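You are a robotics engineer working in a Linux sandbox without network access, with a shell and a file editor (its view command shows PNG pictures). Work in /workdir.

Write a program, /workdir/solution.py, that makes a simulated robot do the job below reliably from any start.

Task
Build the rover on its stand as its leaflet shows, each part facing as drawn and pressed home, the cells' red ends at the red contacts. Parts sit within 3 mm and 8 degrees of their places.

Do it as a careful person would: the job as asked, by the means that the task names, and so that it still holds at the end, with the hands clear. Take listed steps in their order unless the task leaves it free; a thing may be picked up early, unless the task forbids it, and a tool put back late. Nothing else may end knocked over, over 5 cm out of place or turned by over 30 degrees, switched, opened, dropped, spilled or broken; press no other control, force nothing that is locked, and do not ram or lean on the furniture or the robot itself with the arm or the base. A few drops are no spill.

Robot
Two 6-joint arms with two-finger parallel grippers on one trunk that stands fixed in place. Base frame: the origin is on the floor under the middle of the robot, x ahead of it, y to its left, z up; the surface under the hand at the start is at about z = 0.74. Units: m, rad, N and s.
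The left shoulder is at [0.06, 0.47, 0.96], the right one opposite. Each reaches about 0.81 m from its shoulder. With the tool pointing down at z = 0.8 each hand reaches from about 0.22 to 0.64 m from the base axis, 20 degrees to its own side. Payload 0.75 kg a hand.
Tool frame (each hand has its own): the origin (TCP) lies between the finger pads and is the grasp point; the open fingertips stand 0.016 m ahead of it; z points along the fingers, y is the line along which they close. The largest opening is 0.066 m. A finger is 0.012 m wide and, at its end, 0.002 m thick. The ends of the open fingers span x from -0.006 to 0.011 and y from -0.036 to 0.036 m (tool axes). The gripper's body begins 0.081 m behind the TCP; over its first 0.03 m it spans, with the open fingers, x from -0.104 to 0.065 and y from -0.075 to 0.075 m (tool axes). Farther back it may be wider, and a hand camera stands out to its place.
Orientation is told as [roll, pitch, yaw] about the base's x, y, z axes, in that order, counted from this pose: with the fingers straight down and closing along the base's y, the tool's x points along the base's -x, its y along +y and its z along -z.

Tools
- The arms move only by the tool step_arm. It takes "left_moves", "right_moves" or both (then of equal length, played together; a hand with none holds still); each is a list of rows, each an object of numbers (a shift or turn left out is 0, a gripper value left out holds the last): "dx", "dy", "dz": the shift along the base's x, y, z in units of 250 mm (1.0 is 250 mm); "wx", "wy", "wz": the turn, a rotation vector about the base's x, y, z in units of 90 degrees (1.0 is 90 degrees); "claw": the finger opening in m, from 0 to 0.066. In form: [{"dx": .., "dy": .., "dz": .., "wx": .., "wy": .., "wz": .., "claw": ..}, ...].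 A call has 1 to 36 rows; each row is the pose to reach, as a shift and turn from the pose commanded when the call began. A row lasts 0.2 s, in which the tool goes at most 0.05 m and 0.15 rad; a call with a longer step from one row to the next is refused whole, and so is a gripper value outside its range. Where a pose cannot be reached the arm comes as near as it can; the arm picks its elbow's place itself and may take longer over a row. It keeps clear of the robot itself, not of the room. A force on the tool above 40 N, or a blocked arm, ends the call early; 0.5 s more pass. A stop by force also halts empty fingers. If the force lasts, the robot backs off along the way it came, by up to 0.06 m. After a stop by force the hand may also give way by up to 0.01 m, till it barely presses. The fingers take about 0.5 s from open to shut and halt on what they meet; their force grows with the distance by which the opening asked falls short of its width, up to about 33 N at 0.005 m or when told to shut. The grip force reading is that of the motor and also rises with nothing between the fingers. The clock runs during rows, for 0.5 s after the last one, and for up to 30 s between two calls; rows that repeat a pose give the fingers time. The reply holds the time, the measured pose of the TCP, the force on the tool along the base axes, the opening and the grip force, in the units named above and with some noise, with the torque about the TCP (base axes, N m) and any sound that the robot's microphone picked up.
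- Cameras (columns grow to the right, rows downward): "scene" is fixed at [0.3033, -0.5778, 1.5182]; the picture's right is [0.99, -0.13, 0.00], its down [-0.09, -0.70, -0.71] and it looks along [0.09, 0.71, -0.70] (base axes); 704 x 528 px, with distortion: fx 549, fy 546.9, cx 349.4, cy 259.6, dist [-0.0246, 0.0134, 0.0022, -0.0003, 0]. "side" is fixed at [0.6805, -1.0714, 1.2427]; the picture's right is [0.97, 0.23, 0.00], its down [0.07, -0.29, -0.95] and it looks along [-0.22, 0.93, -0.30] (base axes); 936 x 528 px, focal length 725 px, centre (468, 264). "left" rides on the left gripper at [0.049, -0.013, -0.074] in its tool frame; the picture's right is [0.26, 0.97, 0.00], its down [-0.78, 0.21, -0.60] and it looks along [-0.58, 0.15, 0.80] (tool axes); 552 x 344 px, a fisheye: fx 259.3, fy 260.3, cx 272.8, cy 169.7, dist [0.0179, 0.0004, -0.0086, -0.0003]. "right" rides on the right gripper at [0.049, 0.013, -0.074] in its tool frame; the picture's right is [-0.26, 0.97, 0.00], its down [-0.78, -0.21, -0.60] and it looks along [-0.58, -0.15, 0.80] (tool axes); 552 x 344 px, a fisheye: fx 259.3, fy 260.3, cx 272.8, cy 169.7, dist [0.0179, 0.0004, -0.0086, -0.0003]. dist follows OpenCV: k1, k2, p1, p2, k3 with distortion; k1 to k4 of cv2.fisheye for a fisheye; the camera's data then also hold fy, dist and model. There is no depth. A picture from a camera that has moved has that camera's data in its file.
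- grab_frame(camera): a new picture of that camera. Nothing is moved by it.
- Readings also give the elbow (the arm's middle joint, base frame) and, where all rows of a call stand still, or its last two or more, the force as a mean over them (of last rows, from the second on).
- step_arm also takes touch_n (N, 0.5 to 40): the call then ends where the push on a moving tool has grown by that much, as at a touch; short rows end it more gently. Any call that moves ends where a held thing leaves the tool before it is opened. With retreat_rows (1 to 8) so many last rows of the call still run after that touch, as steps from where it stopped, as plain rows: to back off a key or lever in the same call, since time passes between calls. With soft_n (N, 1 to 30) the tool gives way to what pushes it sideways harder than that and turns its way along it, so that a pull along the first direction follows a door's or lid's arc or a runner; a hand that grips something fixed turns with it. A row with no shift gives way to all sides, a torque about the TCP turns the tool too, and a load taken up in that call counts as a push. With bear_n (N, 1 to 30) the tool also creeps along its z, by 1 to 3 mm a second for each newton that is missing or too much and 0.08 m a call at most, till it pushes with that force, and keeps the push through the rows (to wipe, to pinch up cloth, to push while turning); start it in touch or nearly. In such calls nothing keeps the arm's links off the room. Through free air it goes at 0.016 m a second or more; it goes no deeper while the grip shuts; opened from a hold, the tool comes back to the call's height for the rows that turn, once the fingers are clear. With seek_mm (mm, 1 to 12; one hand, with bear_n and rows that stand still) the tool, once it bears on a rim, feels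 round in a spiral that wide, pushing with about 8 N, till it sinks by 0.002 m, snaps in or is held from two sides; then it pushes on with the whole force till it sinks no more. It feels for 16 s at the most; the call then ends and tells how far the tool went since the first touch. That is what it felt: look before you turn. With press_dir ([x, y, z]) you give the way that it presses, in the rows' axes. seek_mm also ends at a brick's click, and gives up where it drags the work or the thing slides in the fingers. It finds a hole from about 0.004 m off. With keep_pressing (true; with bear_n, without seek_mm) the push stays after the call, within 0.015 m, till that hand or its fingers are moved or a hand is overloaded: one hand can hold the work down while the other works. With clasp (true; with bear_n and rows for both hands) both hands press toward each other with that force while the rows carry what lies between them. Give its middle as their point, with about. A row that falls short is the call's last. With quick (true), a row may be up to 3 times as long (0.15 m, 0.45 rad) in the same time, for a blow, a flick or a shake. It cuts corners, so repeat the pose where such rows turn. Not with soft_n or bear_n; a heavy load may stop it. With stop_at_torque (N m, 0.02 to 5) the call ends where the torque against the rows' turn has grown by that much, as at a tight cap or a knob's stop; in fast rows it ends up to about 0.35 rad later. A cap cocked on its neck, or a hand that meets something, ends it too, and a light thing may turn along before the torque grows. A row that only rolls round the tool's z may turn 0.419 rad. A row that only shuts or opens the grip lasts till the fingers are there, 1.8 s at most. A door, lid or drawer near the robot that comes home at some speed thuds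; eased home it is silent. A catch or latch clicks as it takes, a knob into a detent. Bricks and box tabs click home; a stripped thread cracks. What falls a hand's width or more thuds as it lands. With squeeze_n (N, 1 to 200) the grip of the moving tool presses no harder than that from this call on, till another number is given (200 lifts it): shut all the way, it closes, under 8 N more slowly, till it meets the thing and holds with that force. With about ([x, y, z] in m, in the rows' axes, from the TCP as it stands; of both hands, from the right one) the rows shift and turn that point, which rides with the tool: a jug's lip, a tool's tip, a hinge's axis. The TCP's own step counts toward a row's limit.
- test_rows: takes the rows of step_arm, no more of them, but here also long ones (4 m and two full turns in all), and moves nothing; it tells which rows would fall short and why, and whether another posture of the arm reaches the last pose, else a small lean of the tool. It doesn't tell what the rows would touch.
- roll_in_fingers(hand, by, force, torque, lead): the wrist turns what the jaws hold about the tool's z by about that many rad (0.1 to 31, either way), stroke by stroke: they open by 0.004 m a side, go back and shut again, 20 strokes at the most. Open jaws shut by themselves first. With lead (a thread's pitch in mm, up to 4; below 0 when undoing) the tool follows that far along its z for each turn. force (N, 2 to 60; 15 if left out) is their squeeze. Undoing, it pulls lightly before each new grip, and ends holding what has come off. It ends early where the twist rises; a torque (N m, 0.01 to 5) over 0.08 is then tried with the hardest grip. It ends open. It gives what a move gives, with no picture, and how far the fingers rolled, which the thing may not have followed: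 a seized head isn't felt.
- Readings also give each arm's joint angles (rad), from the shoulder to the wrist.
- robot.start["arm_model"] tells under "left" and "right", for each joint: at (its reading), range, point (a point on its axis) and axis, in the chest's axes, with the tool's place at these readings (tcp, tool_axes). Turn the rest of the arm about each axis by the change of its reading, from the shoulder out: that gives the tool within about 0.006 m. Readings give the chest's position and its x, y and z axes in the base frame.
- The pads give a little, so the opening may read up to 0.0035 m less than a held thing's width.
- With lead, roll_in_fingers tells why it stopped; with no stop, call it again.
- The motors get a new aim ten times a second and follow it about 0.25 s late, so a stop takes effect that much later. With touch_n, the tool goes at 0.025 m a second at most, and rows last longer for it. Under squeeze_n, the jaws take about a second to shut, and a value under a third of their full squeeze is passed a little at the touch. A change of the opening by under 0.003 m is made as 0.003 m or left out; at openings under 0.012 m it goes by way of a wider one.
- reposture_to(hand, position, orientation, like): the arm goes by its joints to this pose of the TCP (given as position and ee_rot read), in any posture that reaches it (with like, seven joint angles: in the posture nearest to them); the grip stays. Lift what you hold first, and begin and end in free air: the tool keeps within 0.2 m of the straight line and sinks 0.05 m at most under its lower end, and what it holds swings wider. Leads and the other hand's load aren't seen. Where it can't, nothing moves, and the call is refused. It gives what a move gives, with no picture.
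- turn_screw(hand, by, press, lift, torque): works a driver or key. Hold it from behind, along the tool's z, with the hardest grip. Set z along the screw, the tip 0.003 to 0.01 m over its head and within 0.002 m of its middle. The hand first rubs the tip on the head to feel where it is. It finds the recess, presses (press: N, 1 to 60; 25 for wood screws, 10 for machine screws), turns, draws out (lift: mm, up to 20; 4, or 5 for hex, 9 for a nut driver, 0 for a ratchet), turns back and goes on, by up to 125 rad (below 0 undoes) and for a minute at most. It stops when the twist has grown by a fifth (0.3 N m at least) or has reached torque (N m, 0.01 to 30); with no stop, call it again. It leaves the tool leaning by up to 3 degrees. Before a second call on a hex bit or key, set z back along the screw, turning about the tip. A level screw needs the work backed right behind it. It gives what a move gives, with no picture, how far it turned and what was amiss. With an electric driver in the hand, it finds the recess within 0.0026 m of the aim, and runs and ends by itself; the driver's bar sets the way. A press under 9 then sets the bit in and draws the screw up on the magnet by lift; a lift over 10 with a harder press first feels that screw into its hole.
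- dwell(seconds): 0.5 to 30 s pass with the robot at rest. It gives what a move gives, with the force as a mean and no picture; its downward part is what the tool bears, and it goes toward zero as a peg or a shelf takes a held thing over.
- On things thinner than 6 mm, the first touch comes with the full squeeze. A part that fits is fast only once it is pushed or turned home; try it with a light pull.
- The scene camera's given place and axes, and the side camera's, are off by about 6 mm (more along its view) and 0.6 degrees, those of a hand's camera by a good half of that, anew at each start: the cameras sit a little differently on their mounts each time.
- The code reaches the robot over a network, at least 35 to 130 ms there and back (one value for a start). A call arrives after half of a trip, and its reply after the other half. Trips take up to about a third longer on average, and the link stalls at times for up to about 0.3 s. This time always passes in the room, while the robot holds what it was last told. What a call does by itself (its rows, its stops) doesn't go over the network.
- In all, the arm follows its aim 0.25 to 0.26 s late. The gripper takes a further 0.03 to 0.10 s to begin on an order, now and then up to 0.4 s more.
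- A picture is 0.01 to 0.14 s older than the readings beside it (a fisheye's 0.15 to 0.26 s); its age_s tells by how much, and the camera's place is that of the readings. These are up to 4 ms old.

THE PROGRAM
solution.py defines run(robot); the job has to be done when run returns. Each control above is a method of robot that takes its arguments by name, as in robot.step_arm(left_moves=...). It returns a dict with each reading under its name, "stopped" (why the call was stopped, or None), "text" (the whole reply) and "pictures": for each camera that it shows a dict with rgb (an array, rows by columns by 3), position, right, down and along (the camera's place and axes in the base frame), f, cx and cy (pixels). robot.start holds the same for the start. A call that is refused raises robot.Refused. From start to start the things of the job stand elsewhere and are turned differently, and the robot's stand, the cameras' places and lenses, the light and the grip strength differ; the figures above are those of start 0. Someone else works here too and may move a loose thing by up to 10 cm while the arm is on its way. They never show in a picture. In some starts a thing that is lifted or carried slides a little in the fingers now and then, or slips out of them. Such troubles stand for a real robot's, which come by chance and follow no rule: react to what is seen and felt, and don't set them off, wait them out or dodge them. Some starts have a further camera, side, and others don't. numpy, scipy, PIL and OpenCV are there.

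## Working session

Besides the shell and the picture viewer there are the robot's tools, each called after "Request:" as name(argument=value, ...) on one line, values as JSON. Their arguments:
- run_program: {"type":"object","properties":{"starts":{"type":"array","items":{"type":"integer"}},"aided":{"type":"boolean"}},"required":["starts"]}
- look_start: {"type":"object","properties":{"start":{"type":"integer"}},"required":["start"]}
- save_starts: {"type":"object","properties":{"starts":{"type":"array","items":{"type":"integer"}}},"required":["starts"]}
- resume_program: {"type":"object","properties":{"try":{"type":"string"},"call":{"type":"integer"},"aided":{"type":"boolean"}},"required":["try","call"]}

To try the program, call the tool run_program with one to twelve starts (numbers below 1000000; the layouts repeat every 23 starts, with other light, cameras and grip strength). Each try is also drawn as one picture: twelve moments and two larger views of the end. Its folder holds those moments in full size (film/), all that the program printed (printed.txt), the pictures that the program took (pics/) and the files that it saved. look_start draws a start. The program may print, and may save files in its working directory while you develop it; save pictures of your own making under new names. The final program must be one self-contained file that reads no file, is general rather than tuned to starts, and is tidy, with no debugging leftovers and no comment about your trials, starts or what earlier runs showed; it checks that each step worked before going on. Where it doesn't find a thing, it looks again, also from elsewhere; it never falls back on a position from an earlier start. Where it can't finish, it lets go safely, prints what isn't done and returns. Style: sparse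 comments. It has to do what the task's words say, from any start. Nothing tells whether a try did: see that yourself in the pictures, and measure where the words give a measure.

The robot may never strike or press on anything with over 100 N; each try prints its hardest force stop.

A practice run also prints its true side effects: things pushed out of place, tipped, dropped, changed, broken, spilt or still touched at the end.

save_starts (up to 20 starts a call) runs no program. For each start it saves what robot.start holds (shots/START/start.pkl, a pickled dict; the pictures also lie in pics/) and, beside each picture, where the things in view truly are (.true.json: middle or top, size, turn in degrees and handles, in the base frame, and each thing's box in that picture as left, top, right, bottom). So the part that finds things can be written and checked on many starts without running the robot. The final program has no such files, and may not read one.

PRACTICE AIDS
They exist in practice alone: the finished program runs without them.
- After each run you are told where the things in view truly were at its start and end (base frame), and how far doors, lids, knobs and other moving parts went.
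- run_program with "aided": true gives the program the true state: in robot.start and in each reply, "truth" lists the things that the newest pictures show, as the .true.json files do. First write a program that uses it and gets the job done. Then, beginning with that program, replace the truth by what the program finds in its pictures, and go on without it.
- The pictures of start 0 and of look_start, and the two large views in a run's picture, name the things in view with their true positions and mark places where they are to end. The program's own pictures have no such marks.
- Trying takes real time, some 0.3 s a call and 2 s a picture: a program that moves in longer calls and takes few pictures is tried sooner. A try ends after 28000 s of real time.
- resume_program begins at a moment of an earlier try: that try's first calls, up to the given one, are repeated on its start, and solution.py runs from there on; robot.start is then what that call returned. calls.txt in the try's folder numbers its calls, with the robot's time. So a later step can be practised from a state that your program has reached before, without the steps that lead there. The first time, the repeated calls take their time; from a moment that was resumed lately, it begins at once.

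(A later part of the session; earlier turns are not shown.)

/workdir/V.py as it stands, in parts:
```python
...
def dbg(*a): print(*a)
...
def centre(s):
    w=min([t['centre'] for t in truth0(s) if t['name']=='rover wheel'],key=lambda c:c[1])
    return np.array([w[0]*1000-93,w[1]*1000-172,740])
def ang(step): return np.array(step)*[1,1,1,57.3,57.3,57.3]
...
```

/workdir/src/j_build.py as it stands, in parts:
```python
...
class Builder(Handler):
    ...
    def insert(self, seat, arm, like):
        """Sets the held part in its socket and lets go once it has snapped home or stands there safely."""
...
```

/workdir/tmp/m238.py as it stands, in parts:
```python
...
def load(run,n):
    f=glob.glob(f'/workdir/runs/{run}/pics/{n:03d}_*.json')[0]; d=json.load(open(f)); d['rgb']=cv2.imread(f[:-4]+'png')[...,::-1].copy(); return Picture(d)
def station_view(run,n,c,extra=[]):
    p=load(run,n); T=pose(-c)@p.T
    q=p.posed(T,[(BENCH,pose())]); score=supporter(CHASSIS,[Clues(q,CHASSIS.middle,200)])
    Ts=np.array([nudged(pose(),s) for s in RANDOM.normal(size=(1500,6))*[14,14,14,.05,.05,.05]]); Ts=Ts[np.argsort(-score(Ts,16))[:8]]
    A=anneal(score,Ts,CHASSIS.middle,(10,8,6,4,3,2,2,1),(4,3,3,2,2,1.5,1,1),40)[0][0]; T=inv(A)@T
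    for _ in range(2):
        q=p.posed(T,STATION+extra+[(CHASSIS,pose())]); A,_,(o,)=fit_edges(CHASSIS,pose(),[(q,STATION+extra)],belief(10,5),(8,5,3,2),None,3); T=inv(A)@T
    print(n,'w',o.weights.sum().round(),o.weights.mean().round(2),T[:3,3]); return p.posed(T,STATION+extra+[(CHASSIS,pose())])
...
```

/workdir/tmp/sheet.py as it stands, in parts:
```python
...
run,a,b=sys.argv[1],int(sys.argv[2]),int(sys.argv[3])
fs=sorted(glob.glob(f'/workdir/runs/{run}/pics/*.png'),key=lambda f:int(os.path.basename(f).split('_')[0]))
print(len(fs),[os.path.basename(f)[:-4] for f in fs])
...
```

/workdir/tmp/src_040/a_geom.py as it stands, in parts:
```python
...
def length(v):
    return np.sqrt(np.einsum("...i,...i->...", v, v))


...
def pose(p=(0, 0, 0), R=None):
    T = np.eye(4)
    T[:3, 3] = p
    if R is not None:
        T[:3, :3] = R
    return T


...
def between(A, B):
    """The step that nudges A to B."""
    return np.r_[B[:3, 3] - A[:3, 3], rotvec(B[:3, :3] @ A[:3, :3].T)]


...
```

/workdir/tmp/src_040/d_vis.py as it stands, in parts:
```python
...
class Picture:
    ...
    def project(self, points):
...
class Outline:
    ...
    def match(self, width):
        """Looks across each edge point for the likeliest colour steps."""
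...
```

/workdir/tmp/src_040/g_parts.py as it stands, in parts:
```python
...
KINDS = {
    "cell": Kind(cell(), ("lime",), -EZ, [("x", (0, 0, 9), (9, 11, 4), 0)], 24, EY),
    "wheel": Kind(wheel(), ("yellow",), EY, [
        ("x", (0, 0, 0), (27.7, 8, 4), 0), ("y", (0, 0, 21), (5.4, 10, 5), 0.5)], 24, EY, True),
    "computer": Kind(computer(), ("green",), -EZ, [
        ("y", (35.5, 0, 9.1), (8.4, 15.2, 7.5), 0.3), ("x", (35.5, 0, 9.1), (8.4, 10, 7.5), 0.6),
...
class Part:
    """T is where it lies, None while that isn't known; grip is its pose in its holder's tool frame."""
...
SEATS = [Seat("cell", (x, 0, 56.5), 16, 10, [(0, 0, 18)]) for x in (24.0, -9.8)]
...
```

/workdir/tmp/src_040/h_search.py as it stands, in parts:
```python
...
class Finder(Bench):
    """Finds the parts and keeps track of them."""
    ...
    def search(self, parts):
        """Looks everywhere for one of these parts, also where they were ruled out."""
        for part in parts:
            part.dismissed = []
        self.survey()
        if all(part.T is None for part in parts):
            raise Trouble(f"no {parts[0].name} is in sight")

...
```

View /workdir/tmp/a.png

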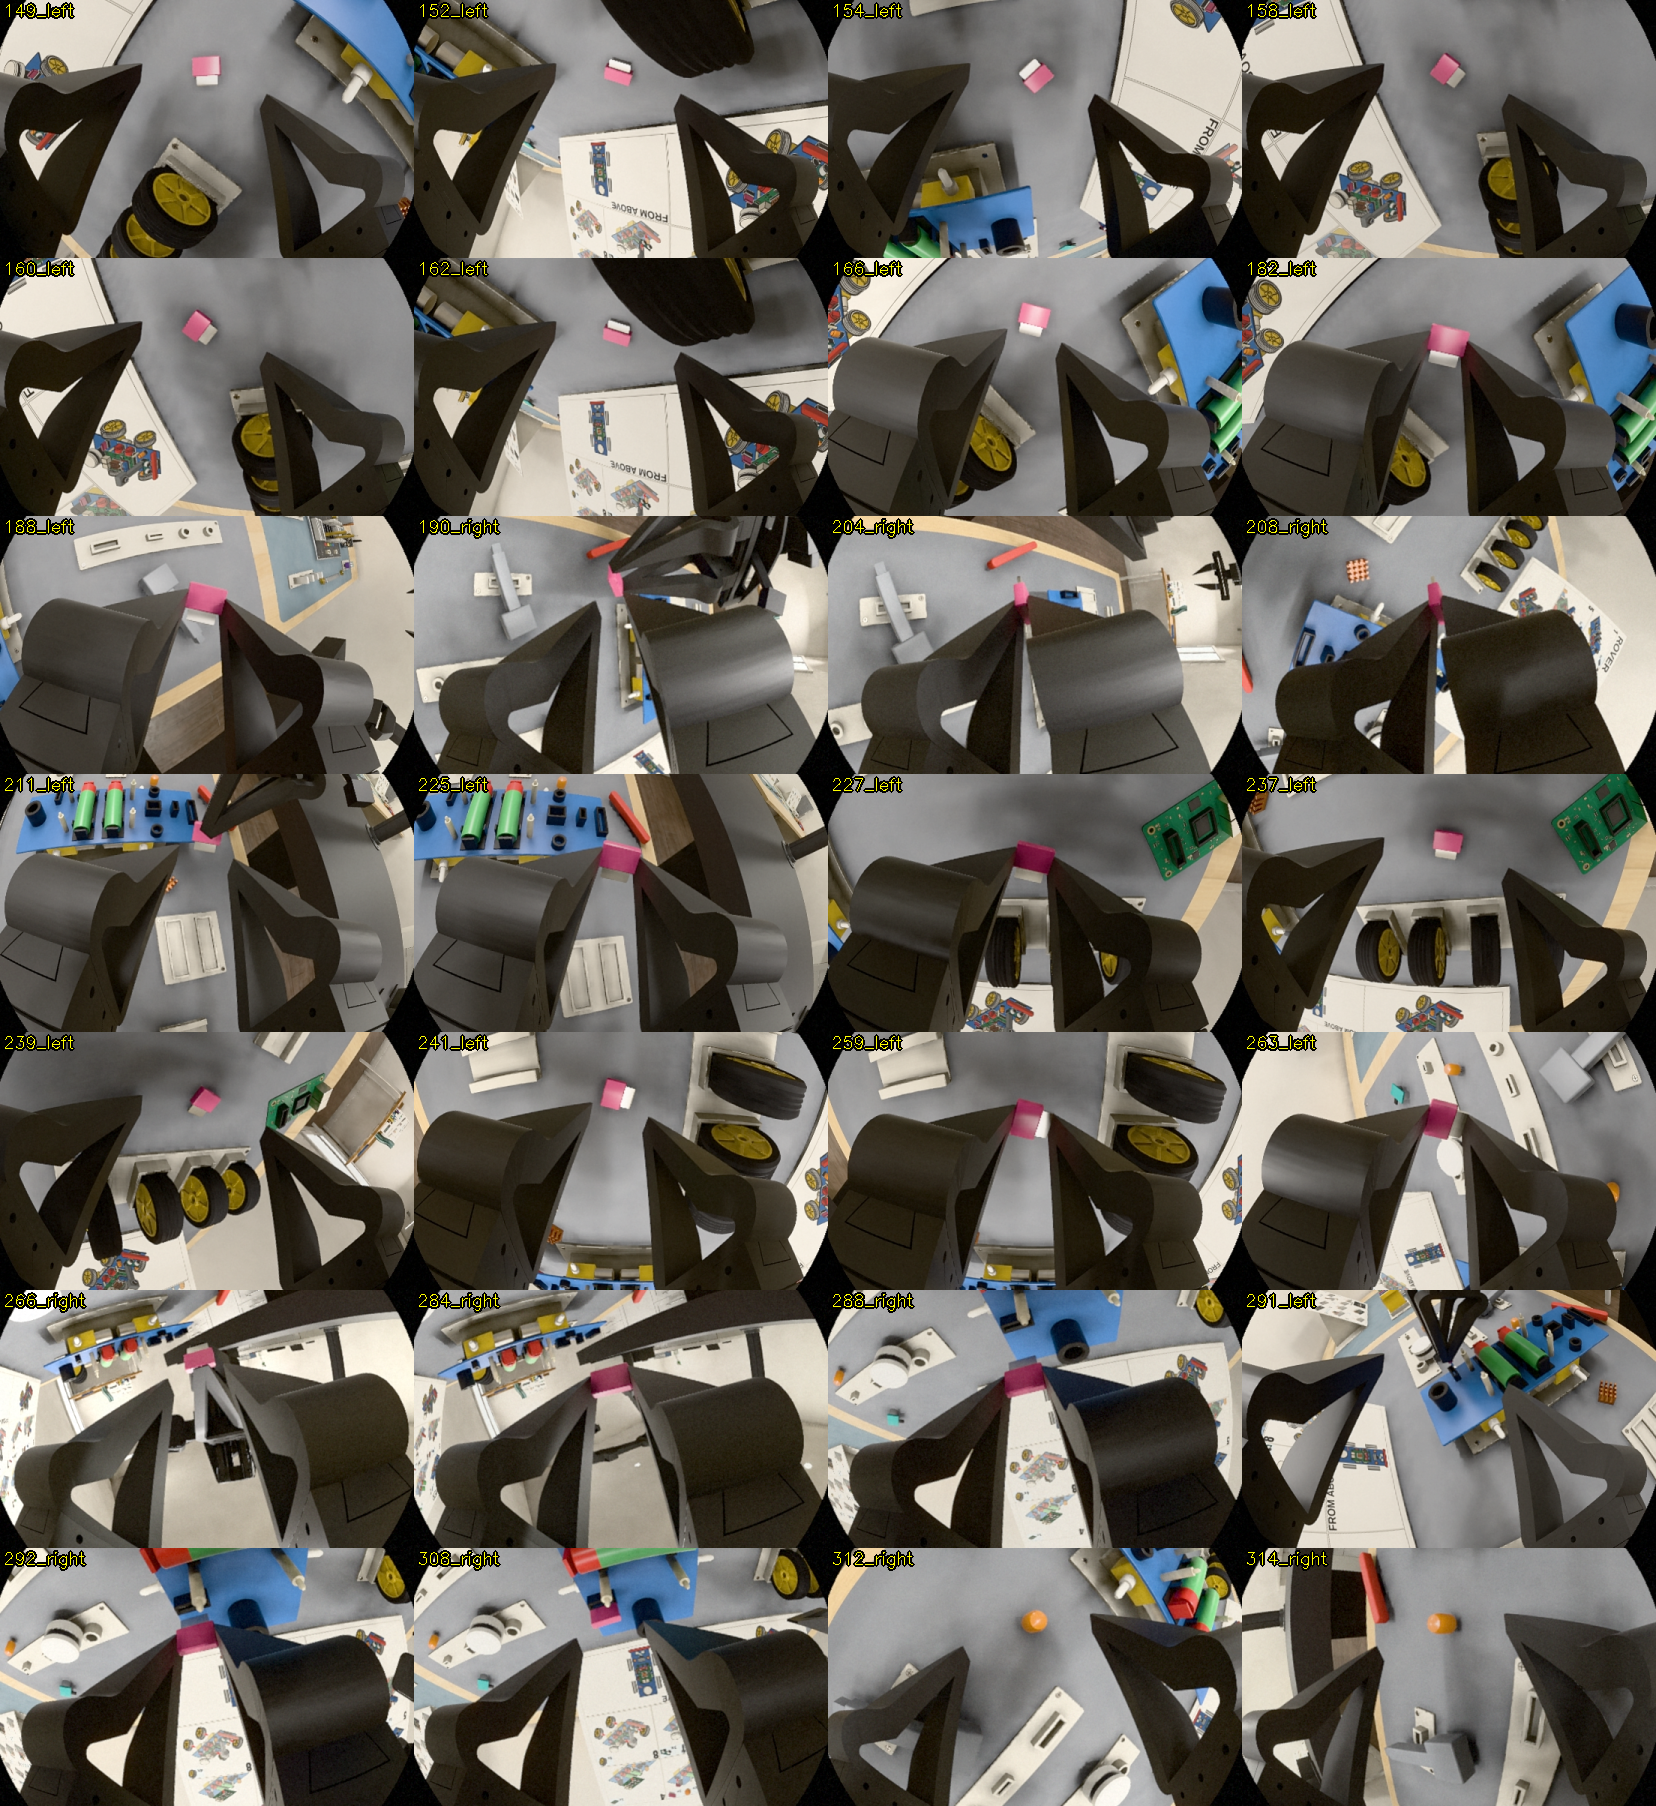

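```bash
cd /workdir; cat > tmp/m247.py <<'E'
import sys; sys.path.insert(0,'/workdir'); sys.path.insert(0,'/workdir/tmp')
from m238 import *
run='040_start247'
fs=sorted(glob.glob(f'/workdir/runs/{run}/pics/*.png'),key=lambda f:int(os.path.basename(f).split('_')[0]))
X=np.array([527,1,808.]); ims=[]
for f in fs:
    n=int(os.path.basename(f).split('_')[0])
    if n<300: continue
    p=load(run,n); d=length(p.T[:3,3]-X)
    if d>330: continue
    uv=p.project(X[None])[0] if not isinstance(p.project(X[None]),tuple) else p.project(X[None])[0][0]
    im=cv2.imread(f); hsv=cv2.cvtColor(im,cv2.COLOR_BGR2HSV)
    m=((hsv[...,0]>155)&(hsv[...,0]<175)&(hsv[...,1]>90)&(hsv[...,2]>50)).astype(np.uint8)
    k,lab,st,cen=cv2.connectedComponentsWithStats(m)
    c=[i for i in range(1,k) if st[i,4]>40 and length(cen[i]-uv)<60]
    if not c: continue
    i=max(c,key=lambda i:st[i,4]); r=int(260*26/d)
    q=cv2.getRectSubPix(im,(2*r,2*r),tuple(map(float,cen[i]))); q=cv2.resize((255*(q/255.)**.6).astype(np.uint8),(200,200),interpolation=cv2.INTER_CUBIC)
    cv2.putText(q,os.path.basename(f)[:-4],(3,16),0,.55,(0,0,0),3);cv2.putText(q,os.path.basename(f)[:-4],(3,16),0,.55,(0,255,255),1); ims.append(q)
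print(len(ims))
while len(ims)%8: ims.append(ims[0]*0)
cv2.imwrite('/workdir/tmp/a.png',np.vstack([np.hstack(ims[i:i+8]) for i in range(0,len(ims),8)]))
E
OMP_NUM_THREADS=1 python tmp/m247.py; grep -h "heard" -r runs/03[4-8]*/steps.txt | sed 's/.*heard/heard/' | cut -c1-80 | sort | uniq -c | sort -rn | head -20; grep -n "popped" runs/0[23]*/dbg.txt | head
```

```text
58
```

View /workdir/tmp/a.png

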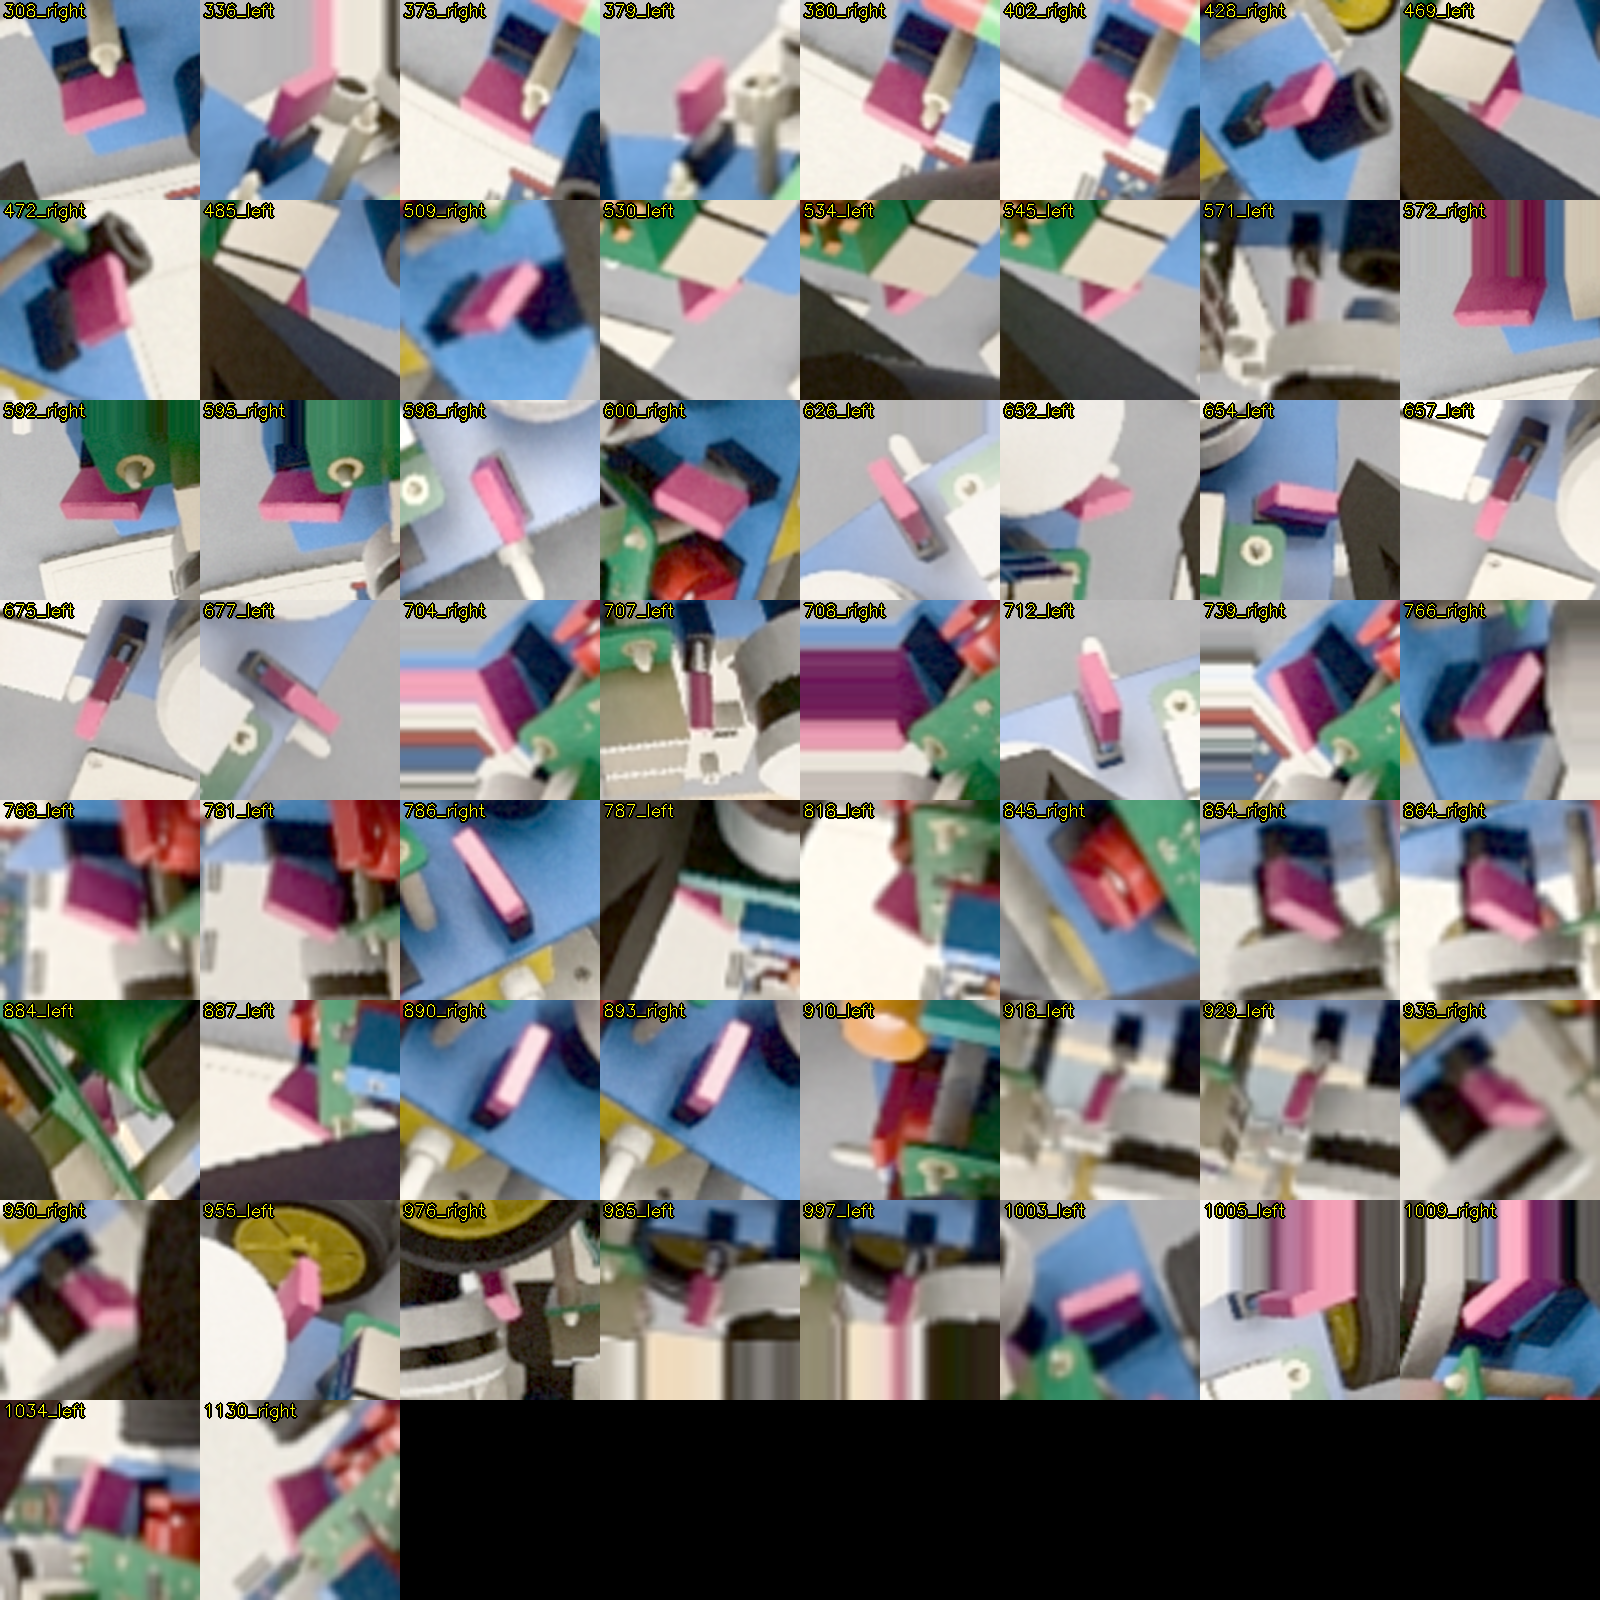

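```bash
cd /workdir; cat t_dev.py | head -120; grep -i -h "pop" runs/0[23]*/steps.txt runs/0[23]*/dbg.txt | cut -c1-200 | head -10; sed -n 150,228p src/h_search.py
```

```text
import pickle, time, re, traceback, os, resource
np.set_printoptions(precision=1, suppress=True, linewidth=250)
DEV = dict(b=None, lines=[], pics=[], matches=[], calls=[], shots=[], truth={}, failed=[])
def ang(step): return np.array(step) * [1, 1, 1, 57.3, 57.3, 57.3]
def extra(r):
    return " | ".join(l for l in r["text"].split("\n") if not re.match(r"(t|left_[a-z_ ]+|right_[a-z_ ]+|chest [a-z]+|.* joints allow a turn.*|stops so far):", l))[:300]
def dbg(*a):
    b = DEV["b"]
    if a[0] == "after": a += ("rss", resource.getrusage(0).ru_maxrss // 1000)
    line = "%4.0f c%d p%d " % (b.link.reply["t"], len(DEV["calls"]), len(DEV["pics"]) - 1) + " ".join(str(x) for x in a)
    open("dbg.txt", "a").write(line + "\n")
def dbg_match(part, T, found, pictures, outlines, score):
    ims = []
    for picture, outline in zip(pictures, outlines):
        X = apply(found, part.shape.middle); c = picture.project(X)[0]; r = 1.25 * part.shape.radius * picture.focal[0] / length(X - picture.T[:3, 3]) + 12; k = 260 / (2 * r)
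        M = np.array([[k, 0, 130 - k * c[0]], [0, k, 130 - k * c[1]]]); im = cv2.warpAffine((255 * (picture.rgb / 255.) ** .65).astype(np.uint8), M, (260, 260), flags=cv2.INTER_CUBIC)
        for uv, a in list(zip(outline.pixels @ M[:, :2].T + M[:, 2], outline.weights)): cv2.circle(im, tuple((uv * 16).astype(int)), 10, (0, 255, 0) if a > .4 else (255, 0, 255), -1, cv2.LINE_AA, 4)
        text = "p%d %s %.2f w%.2f" % (len(DEV["pics"]) - 1, part.name, score, outline.weights.mean() if len(outline.weights) else 0)
        cv2.putText(im, text, (3, 14), 0, .42, (0, 0, 0), 3); cv2.putText(im, text, (3, 14), 0, .42, (255, 255, 0), 1); ims.append(im)
    os.makedirs("m", exist_ok=True); cv2.imwrite("m/%03d_%03d.jpg" % (len(DEV["pics"]) - 1, len(DEV["matches"])), np.hstack(ims)[..., ::-1])
    DEV["matches"].append(dict(pic=len(DEV["pics"]) - 1, name=part.name, prior=T, found=found, score=score, cam=[p.T for p in pictures], grey=[p.grey for p in pictures], w=[o.weights.mean() if len(o.weights) else 0 for o in outlines]))
def dbg_after(b, arm, part, seat, like):
    pictures = [p for p in (b.look(hand, part) for hand in b.arms) if p.sighted]
    if pictures:
        seen, score = b.match(part, part.T, pictures, 2, 3); goal = b.place(seat, pose())
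        dbg("after", part.name, bool(part.seat), len(pictures), "%.2f" % score, apply(seen, part.kind.tip) - apply(goal, part.kind.tip), "%.1f" % (part.kind.gap(seen, goal)[1] / DEG), "w", np.array(DEV["matches"][-1]["w"]) * 10)
class TimeUp(Exception): pass
_fill = Builder.fill
def _go_on(self, seat):
    try: _fill(self, seat)
    except Trouble as trouble:
        dbg("GAVE UP", seat.name, trouble); DEV["failed"].append(seat.name); self.stand_back()
        spare = [p for p in self.parts if p.name == seat.name and not p.seat]
        part = min(spare, key=lambda p: -1 if p.holder else np.inf if p.T is None else length(p.middle - seat.T[:3, 3])); part.seat = seat
        if part.holder: part.holder.grip(66); part.holder.load = part.holder = None; part.T = None
        if part.T is None: part.T = pose((0, 0, -500))
        if seat.name == "computer": raise
Builder.fill = _go_on
def dbg_step(arm, left, aside, turn, way):
    b = DEV["b"]
    open("steps.txt", "a").write("%4.0f c%d %s left %.1f aside %s turn %s push %.1f F %s lag %s\n" % (b.link.reply["t"], len(DEV["calls"]), arm.name, left, aside, turn * 57.3, arm.push(way), arm.force, arm.lag * 1e3))
def dbg_sight(arm, b, T, outline, doubt):
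    open("sight.txt", "a").write("%4.0f p%d %s doubt %.1f jolted 0 step %s n %.0f w %.2f\n" % (b.link.reply["t"], len(DEV["pics"]) - 1, arm.name, doubt, ang(between(b.rover, T)), outline.weights.sum(), outline.weights.mean() if len(outline.weights) else 0))
def dbg_jolt(b, fit, rival, surprise, step):
    if surprise > 12 and rival[2][0].weights.sum() > 80: dbg("  jolt? %.0f n %.0f %.0f" % (surprise, fit[2][0].weights.sum(), rival[2][0].weights.sum()), ang(step))
class Spy:
    def __init__(s, robot): s.r, s.start, s.Refused = robot, robot.start, robot.Refused
    def step_arm(s, **k):
        r = s.r.step_arm(**k); DEV["calls"].append((k, {a: v for a, v in r.items() if a not in ("pictures", "truth")})); DEV["shots"].append([a.aim for a in DEV["b"].arms])
        if r["t"] > 3600: raise TimeUp()
        if r["stopped"] or re.search("heard|reach|crack|clear|short", extra(r)): dbg("  ~", r["stopped"], extra(r))
        return r
    def grab_frame(s, camera):
        r = s.r.grab_frame(camera=camera); b = DEV["b"]; DEV["calls"].append((camera, None)); d = r["pictures"][camera]
        DEV["pics"].append(dict(cam=camera, data={k: v for k, v in d.items() if k != "rgb"}, jpg=cv2.imencode(".png", d["rgb"])[1], truth=r.get("truth"), q=[a.q for a in b.arms], gap=[a.gap for a in b.arms], tool=[a.tool for a in b.arms],
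                                mount=[a.mount for a in b.arms], scene=b.scene_camera, rover=b.rover, easel=[T for _, T in b.easel], parts=[(p.name, p.T, p.holder and p.holder.name, p.grip, bool(p.seat)) for p in b.parts]))
        return r
_run, _init = run, Bench.__init__
def _spy_init(self, robot, parts):
    DEV["b"] = self; _init(self, robot, parts)
Bench.__init__ = _spy_init
def run(robot):
    t0 = time.process_time()
    try: _run(Spy(robot))
    except Exception: print(traceback.format_exc()[-900:])
    b = DEV["b"]
    print("t %.0f cpu %.0f pics %d calls %d seated %d" % (b.link.reply["t"], time.process_time() - t0, len(DEV["pics"]), len(DEV["calls"]), sum(isinstance(p.seat, Seat) for p in b.parts)), DEV["failed"], "rss", resource.getrusage(0).ru_maxrss // 1000)
    pickle.dump(dict(aims=DEV["shots"], pics=DEV["pics"], matches=DEV["matches"], calls=DEV["calls"], arms=[dict(mount=a.mount, shoulder=a.chain.shoulder, heading=a.chain.heading, sightings=a.calibration.sightings) for a in b.arms]), open("log.pkl", "wb"))
def dbg_facing(part):
    if part.name == "mast": dbg("  facing %.1f" % part.facing)
 764 c485 p116   ~ None heard: pop
 527 c310 p74   ~ None heard: pop
1159 c731 p163   ~ None heard: pop
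 393 c231 p59   ~ None heard: pop
 573 c347 p87   ~ None heard: pop
            pictures = list(pictures)
            for spot in spots:
                try:
                    arm = self.observer(np.r_[spot, 10], 290, elevation=elevation, unlike=[p.T[:3, 3] for p in pictures[-1:]])
                    pictures.append(self.look(arm))
                except Trouble:
                    continue
            for arm in self.arms:
                self.park(arm)
            chart = Chart(pictures + [self.overview()], self.easel, corners)
            for part, support in [(part, self.identify(part, chart)) for part in self.lost()]:
                self.confirm(part, chart, support)
            if not self.lost():
                break
        self.margin = margin

    def search(self, parts):
        """Looks everywhere for one of these parts, also where they were ruled out."""
        for part in parts:
            part.dismissed = []
        self.survey()
        if all(part.T is None for part in parts):
            raise Trouble(f"no {parts[0].name} is in sight")

    def examine(self, part):
        """Looks at a loose part from close by and fixes its pose."""
        spot, views, scores = part.middle, [], [0]
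        for elevation in (70, 45, 50):
            try:
                eyes = [view.T[:3, 3] for view in views]
                arm = self.observer(spot, 120 + part.shape.radius, elevation=elevation, unlike=eyes, but=[part])
            except Trouble:
                continue
            views.append(self.look(arm, part))
            if elevation < 70:
                Ts, scores = part.kind.guesses(part.kind.scorer(views, spot, 20), spot, 6, [part.T])
                rival = [s for T, s in zip(Ts, scores) if part.kind.gap(Ts[0], T)[1] > 25 * DEG]
                dbg("examine", part.name, scores[:3], rival[:1], part.kind.gap(part.T, Ts[0]))
                if scores[0] > 0.5 and max(rival, default=0) < 0.9 * scores[0]:
                    break
        if scores[0] < (0.85 if next_door(spot) else 0.4 if part.kind.keys else 0.28):
            part.dismissed = part.dismissed[-2:] + [(part.shape, part.T)]
            raise Missing(part, "isn't where it was seen")
        part.T = fit_edges(part.shape, Ts[0], [(p, p.bodies) for p in views], belief(4, 6), (6, 4, 2), gap=2, slack=0.8)[0]
        part.facing = facing(part, part.T, views)
        dbg_facing(part)
        if part.facing < -0.5:
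            part.facing = 0.0
            part.T = self.match(part, part.T @ ABOUT_FACE, views, 3, 4)[0]
        self.walls[0] = NEXT_STATION, pose(min(part.middle[1] + 450, 0) * EY)

    def sunk(self, part):
        """How far a part seems to lie below or above what it stands on, where that is an error of sight."""
        feet = apply(part.T, part.kind.corners)
        feet = feet[feet[:, 2] < feet[:, 2].min() + 1]
        gaps = np.array([cast(self.bodies(part), foot + 4.5 * EZ, -EZ[None])[0][0] - 4.5 for foot in feet])
        gaps = gaps[gaps < 2.5]
        return np.median(gaps) if len(gaps) else min(feet[0, 2], 0)

    @staticmethod
    def match(part, T, pictures, shift, turn, R=np.eye(3)):
        """A part's pose in some pictures, near T by these errors along the axes R, and the support for it."""
        shape, middle = part.shape, apply(T, part.shape.middle)
        prior, M = belief(shift, turn, R), lever(middle - T[:3, 3])
        clues = [Clues(picture, middle, shape.radius + 3 * np.max(shift)) for picture in pictures]
        support = supporter(shape, clues, 1.0 if part.kind.keys else 2.0)

        def score(Ts, spread):
            steps = np.c_[Ts[:, :3, :3] @ shape.middle + Ts[:, :3, 3] - middle,
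                          Rotation.from_matrix(Ts[:, :3, :3] @ T[:3, :3].T).as_rotvec()]
            return support(Ts, spread) - 0.01 * ((steps @ prior) * steps).sum(1)

        scale = np.array([1, 0.7, 0.5, 0.3, 0.2])
        Ts, scores = anneal(score, np.array([T] * 3), shape.middle, scale * np.max(shift), scale * np.max(turn), 50)
        found, *_ = fit_edges(shape, Ts[0], [(p, p.bodies) for p in pictures], M.T @ prior @ M, (5, 3, 2), T, 2, 0.3)
        if scores[0] > FAINTEST:
            part.facing += facing(part, found, pictures)
        dbg_match(part, T, found, pictures, _[1], scores[0])
        return found, scores[0]
```

```bash
cd /workdir; cat > tmp/m247b.py <<'E'
import sys; sys.path.insert(0,'/workdir'); sys.path.insert(0,'/workdir/tmp')
from m238 import *
run='040_start247'; c=centre(247); cells=[(KINDS['cell'].shape,s.T) for s in SEATS[:2]]; part=Part('fuse'); seat=SEATS[2]
P={n:station_view(run,n,c,cells) for n in (308,336,375,428)}
for group in ((308,),(336,),(375,),(428,),(336,375,428)):
    for sh in (2,):
        T,s=Finder.match(part,seat.T,[P[n] for n in group],sh,3)
        print(group,sh,'%.2f'%s,ang(between(seat.T@pose(part.kind.tip),T@pose(part.kind.tip))))
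E
OMP_NUM_THREADS=1 timeout 100 python tmp/m247b.py &
python - <<'E'
import glob,re,numpy as np,collections
D=collections.defaultdict(list)
for f in sorted(glob.glob('/workdir/runs/02[6-9]*/dbg.txt')+glob.glob('/workdir/runs/03*/dbg.txt')):
    for l in open(f):
        m=re.search(r'after (.*?) (True|False) (\d) ([-\d.]+) \[(.*?)\] ([\d.]+)',l)
        if m and m[2]=='True':
            v=np.array(m[5].split(),float); D[m[1]].append((int(m[3]),float(m[4]),*v,float(m[6])))
for k,v in D.items():
    v=np.array(v); h=v[:,4] if k!='wheel' else np.abs(v[:,3])
    print('%-13s n %3d  score med %.2f min %.2f  h pct50/90/99/max'%(k,len(v),np.median(v[:,1]),v[:,1].min()),np.percentile(h,[50,90,99,100]).round(1),'>2:',(h>2).sum(),'>2.5:',(h>2.5).sum(),' ang max',v[:,5].max())
E
wait; grep -B6 -A4 "heard: .*pop" runs/0[23]*/dbg.txt | cut -c1-170 | head -70; grep -h "heard" runs/03*/dbg.txt | sed 's/.*heard/heard/' | cut -c1-60 | sort | uniq -c | sort -rn | head; grep -n "def look" -A42 src/f_bench.py
```

```text
cell          n 120  score med 1.03 min 0.78  h pct50/90/99/max [0.2 0.8 1.8 4.4] >2: 1 >2.5: 1  ang max 4.5
fuse          n  59  score med 0.91 min 0.62  h pct50/90/99/max [0.  0.3 1.3 1.5] >2: 0 >2.5: 0  ang max 3.6
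lamp          n 112  score med 0.83 min 0.62  h pct50/90/99/max [0.  0.2 0.7 0.8] >2: 0 >2.5: 0  ang max 2.6
computer      n  55  score med 1.31 min 1.06  h pct50/90/99/max [-0.1  0.1  0.4  0.5] >2: 0 >2.5: 0  ang max 1.9
heat sink     n  57  score med 1.03 min 0.64  h pct50/90/99/max [0.  0.3 1.1 1.2] >2: 0 >2.5: 0  ang max 2.4
motor board   n  57  score med 0.98 min 0.75  h pct50/90/99/max [0.6 0.8 0.9 1. ] >2: 0 >2.5: 0  ang max 2.3
scanner       n  58  score med 0.89 min 0.63  h pct50/90/99/max [-0.1  0.2  0.5  0.6] >2: 0 >2.5: 0  ang max 1.1
bumper        n  56  score med 1.37 min 1.04  h pct50/90/99/max [0.8 1.4 2.6 3.6] >2: 1 >2.5: 1  ang max 4.9
range sensor  n  59  score med 0.87 min -0.01  h pct50/90/99/max [-0.2  0.1  1.3  2.4] >2: 1 >2.5: 0  ang max 5.3
mast          n  57  score med 0.63 min 0.39  h pct50/90/99/max [0.2 0.5 1.9 2.6] >2: 1 >2.5: 1  ang max 3.1
wheel         n 229  score med 1.16 min 0.58  h pct50/90/99/max [0.2 0.6 0.8 1. ] >2: 0 >2.5: 0  ang max 2.0
308 w 123.0 0.3 [-26.4   -9.41 162.83]
336 w 404.0 0.47 [-14.91 144.7  181.83]
375 w 2.0 0.0 [-108.85  -16.78  177.46]
428 w 468.0 0.46 [  13.97 -171.14  151.56]
(308,) 2 1.06 [ 2.66  0.13  2.29 -1.71 -1.19  0.32]
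(336,) 2 0.84 [ 1.71 -1.66  2.96 -0.7  -0.72  1.87]
(375,) 2 -0.70 [ 0. -0.  0.  0.  0. -0.]
(428,) 2 0.77 [ 1.1   1.6   3.16  2.7   1.21 -0.4 ]
(336, 375, 428) 2 0.05 [ 0.93 -0.2   4.13  1.33 -0.42  0.46]
runs/025_start81/dbg.txt- 751 c473 p116 watch lamp 0.65 gap 12.2 [ 0.2  0.4 -0.7 -0.5 -0.7  0.5] 
runs/025_start81/dbg.txt- 751 c473 p116 peck lamp 0
runs/025_start81/dbg.txt- 760 c481 p116   feel [0.2 0.3 1.5] push 3.7 [-1.7 -1.2  3. ]
runs/025_start81/dbg.txt- 761 c482 p116   press [-0.1  0.1 -0.4] push 13.7 [-2.1 -5.2 13. ] 0
runs/025_start81/dbg.txt- 761 c483 p116   ~ None heard: snap
runs/025_start81/dbg.txt- 762 c483 p116   press [ 0.3  0.1 -0.9] push 17.1 [-1.9 -3.9 16.4] 1
runs/025_start81/dbg.txt: 764 c485 p116   ~ None heard: pop
runs/025_start81/dbg.txt- 769 c486 p116   eyes 205.09949428972305 115.86904609219458
runs/025_start81/dbg.txt- 769 c487 p117 slid 0.1
runs/025_start81/dbg.txt- 769 c488 p118 watch lamp 0.61 gap 12.2 [ 0.2 -0.2  0.2  0.1  0.1 -0.5] 
runs/025_start81/dbg.txt- 769 c488 p118 unsnapped lamp [ 0.5  0.8  2.1 -0.2  0.2  0.2]
--
runs/026_start109/dbg.txt- 515 c300 p74 watch lamp 0.68 gap 12.6 [ 0.5 -0.3 -0.8  0.9  0.1 -0.5] 
runs/026_start109/dbg.txt- 515 c300 p74 peck lamp 0
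runs/026_start109/dbg.txt- 522 c306 p74   feel [ 0.2 -0.   1. ] push 7.0 [1.9 3.2 8.7]
runs/026_start109/dbg.txt- 524 c307 p74   press [ 0.1  0.2 -0. ] push 6.1 [-0.8 -2.5  7.8] 0
runs/026_start109/dbg.txt- 524 c308 p74   ~ None heard: snap
runs/026_start109/dbg.txt- 526 c308 p74   press [ 0.2  0.2 -0.7] push 17.2 [ 0.3  1.6 18.9] 1
runs/026_start109/dbg.txt: 527 c310 p74   ~ None heard: pop
runs/026_start109/dbg.txt- 533 c311 p74   eyes 205.63268766154712 88.39252448327797
runs/026_start109/dbg.txt- 533 c312 p75 slid 0.4
runs/026_start109/dbg.txt- 533 c313 p76 watch lamp 0.43 gap 12.6 [ 0.2  0.2 -0.  -0.1  0.4  0.1] 
runs/026_start109/dbg.txt- 533 c313 p76 unsnapped lamp [ 0.4  0.1  1.8  0.4 -0.  -0.6]
--
runs/036_start184/dbg.txt-1147 c725 p163   press [0.  0.2 0.7] push 19.7 [  6.4 -24.7   0. ] 0
runs/036_start184/dbg.txt-1148 c726 p163   press [-0.3  0.4  0.7] push 23.3 [  9.3 -28.3  -0.9] 0
runs/036_start184/dbg.txt-1152 c727 p163   press [-0.4  0.4  0.8] push 24.4 [ 10.8 -29.4   0.6] 0
runs/036_start184/dbg.txt-1154 c728 p163   press [-0.3  0.6  0.8] push 29.3 [ 13.6 -34.3   2.1] 0
runs/036_start184/dbg.txt-1154 c729 p163   ~ None heard: snap
runs/036_start184/dbg.txt-1157 c729 p163   press [-0.2  0.9  1.2] push 27.4 [ 12.9 -32.4   3.2] 1
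runs/036_start184/dbg.txt:1159 c731 p163   ~ None heard: pop
runs/036_start184/dbg.txt-1162 c735 p166 after wheel False 2 0.87 [-0.7 -3.  -1.9] 5.5 w [6.3 5.4] rss 466
runs/036_start184/dbg.txt-1175 c740 p168 examine wheel [1.4 1.3 1.2] [] (np.float64(5.077582478464937), np.float64(0.11608634618534276))
runs/036_start184/dbg.txt-1175 c740 p168 lies wheel 3.5 6.0 0
runs/036_start184/dbg.txt-1185 c743 p169 touch right [ 59.  -69.1  47.7] [ 0.2  0.9 -0.3] gap 0.0
--
runs/036_start189/dbg.txt- 385 c225 p59   feel [0.4 0.9 1. ] push 5.3 [-3.4 -5.4  6.9]
runs/036_start189/dbg.txt- 387 c226 p59   press [-0.   0.1 -1. ] push 13.8 [-3.4 -4.  15.4] 0
runs/036_start189/dbg.txt- 388 c227 p59   press [ 0.  -0.2 -1.1] push 16.6 [-0.1 -1.4 18.2] 0
runs/036_start189/dbg.txt- 390 c228 p59   press [-0.  -0.8 -1.7] push 25.2 [-0.9 -1.9 26.8] 0
runs/036_start189/dbg.txt- 390 c229 p59   ~ None heard: snap
runs/036_start189/dbg.txt- 391 c229 p59   press [-0.  -1.3 -2. ] push 25.8 [-0.9 -0.3 27.4] 1
runs/036_start189/dbg.txt: 393 c231 p59   ~ None heard: pop
runs/036_start189/dbg.txt- 402 c234 p59   eyes 206.6767986829052 82.54982690188625
runs/036_start189/dbg.txt- 402 c236 p61 watch lamp 0.46 gap 12.4 [ 0.2 -0.1 -0.4  0.2  0.3  0.2] 
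runs/036_start189/dbg.txt- 402 c236 p61 unsnapped lamp [ 0.1  0.6  2.3  1.2  0.6 -0.2]
runs/036_start189/dbg.txt- 407 c241 p64 after lamp False 2 0.79 [0.2 0.3 1.6] 0.4 w [6.7 7.1] rss 463
--
runs/038_start228/dbg.txt- 560 c337 p87 watch heat sink 1.58 gap 18.8 [ 0.6 -0.  -1.  -0.4  0.4 -0.3] 
runs/038_start228/dbg.txt- 560 c337 p87 peck heat sink 0
runs/038_start228/dbg.txt- 568 c343 p87   feel [ 0.7 -0.9  1.1] push 5.4 [0.5 1.9 5.4]
runs/038_start228/dbg.txt- 570 c344 p87   press [ 0.  -0.1 -0. ] push 12.0 [-2.5 -0.1 12. ] 0
runs/038_start228/dbg.txt- 570 c345 p87   ~ None heard: snap
runs/038_start228/dbg.txt- 571 c345 p87   press [-0.4  0.2 -0.7] push 15.3 [-1.3  0.8 15.3] 1
runs/038_start228/dbg.txt: 573 c347 p87   ~ None heard: pop
runs/038_start228/dbg.txt- 576 c348 p87   eyes 167.1541177478576 117.69543248039354
runs/038_start228/dbg.txt- 576 c350 p89 watch heat sink 1.35 gap 18.8 [ 0.4 -0.2 -0.5  0.2 -0.2 -0. ] 
runs/038_start228/dbg.txt- 576 c350 p89 unsnapped heat sink [-0.1 -0.5  1.7 -0.2  0.1 -0.1]
runs/038_start228/dbg.txt- 581 c355 p92 after heat sink False 2 1.21 [-0.6 -0.   1.4] 0.3 w [4.4 2.9] rss 466
    450 heard: snap
      3 heard: pop
      1 heard: thud, thud
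      1 heard: thud | stopped in row 6 (right hand): the held thing 
      1 heard: thud | stopped in row 6 (left hand): the held thing l
      1 heard: thud | stopped in row 4 (left hand): the held thing l
      1 heard: thud | stopped in row 18 (right hand): the held thing
      1 heard: thud | stopped in row 14 (left hand): the held thing 
207:    def look(self, arm, *but):
208-        """A picture from a hand; where it shows the chassis, it also teaches the arm where it is."""
209-        picture, q = self.link.picture(arm.name), arm.q
210-        picture.sighted = self.sight_chassis(arm, self.posed(arm, picture, q), q)
211-        return self.posed(arm, picture, q, *but)
212-
213-    def sight_chassis(self, arm, picture, q):
214-        tool, covariance = arm.calibration.predict(q)
215-        if np.linalg.norm(picture.T[:3, 3] - CHASSIS.middle) > 450:
216-            return False
217-        M = lever(self.rover[:3, 3] - tool[:3, 3])
218-        covariance = M @ covariance @ M.T
219-        doubt, T = np.sqrt(np.trace(covariance[:3, :3])), self.rover
220-        views = [(picture, [body for body in picture.bodies if body[0] is not CHASSIS])]
221-        score = supporter(CHASSIS, [Clues(picture.posed(picture.T, [(BENCH, pose())] + picture.hands), CHASSIS.middle, 200)])
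222-        if doubt > 6:
223-            Ts = np.array([nudged(T, step) for step in RANDOM.multivariate_normal(np.zeros(6), 1.5 * covariance, 600)])
224-            Ts = Ts[np.argsort(-score(Ts, 16))[:6]]
225-            T = anneal(score, Ts, CHASSIS.middle, (10, 8, 6, 4, 3, 2, 2, 1), (4, 3, 3, 2, 2, 1.5, 1, 1), 40)[0][0]
226-        widths = (8, 5, 3, 2) if doubt > 2.5 else (4, 2)
227-        fit = fit_edges(CHASSIS, T, views, np.linalg.inv(2 * covariance), widths, self.rover, 4)
228-        if doubt < 4:
229-            fit = self.track_chassis(fit, views, score, covariance)
230-        T, info, (outline,) = fit
231-        dbg_sight(arm, self, T, outline, doubt)
232-        if outline.weights.sum() < 60 or outline.weights.mean() < 0.25:
233-            return False
234-        arm.calibration.add(q, self.rover @ inv(T) @ tool, M.T @ (info / 4) @ M)
235-        return True
236-
237-    def track_chassis(self, fit, views, score, covariance):
238-        """Notes where the chassis has slid or tipped on its stand, if this fit would put the arm far from its place."""
239-        Ts = np.array([nudged(self.rover, np.array([x, 0, z, 0, tilt * DEG, 0]))
240-                       for x in range(-24, 25, 2) for z, tilt in ((0, 0), (3, 2.5), (3, -2.5), (-3, 2.5), (-3, -2.5))])
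241-        prior = np.linalg.inv(2 * covariance + 4 * JOLT)
242-        rival = fit_edges(CHASSIS, Ts[score(Ts, 3).argmax()], views, prior, (8, 5, 3, 2), self.rover, 4)
243-        T, info, (outline,) = rival
244-        step, scatter = between(self.rover, T), covariance + np.linalg.inv(info / 4 + belief(50, 20))
245-        pull = np.linalg.solve(scatter + JOLT, step)
246-        surprise, edges = step @ (np.linalg.solve(scatter, step) - pull), outline.weights
247-        dbg_jolt(self, fit, rival, surprise, JOLT @ pull)
248-        if surprise < 20 or edges.mean() < 0.3 or edges.sum() < max(100, 0.97 * fit[2][0].weights.sum()):
249-            return fit
```

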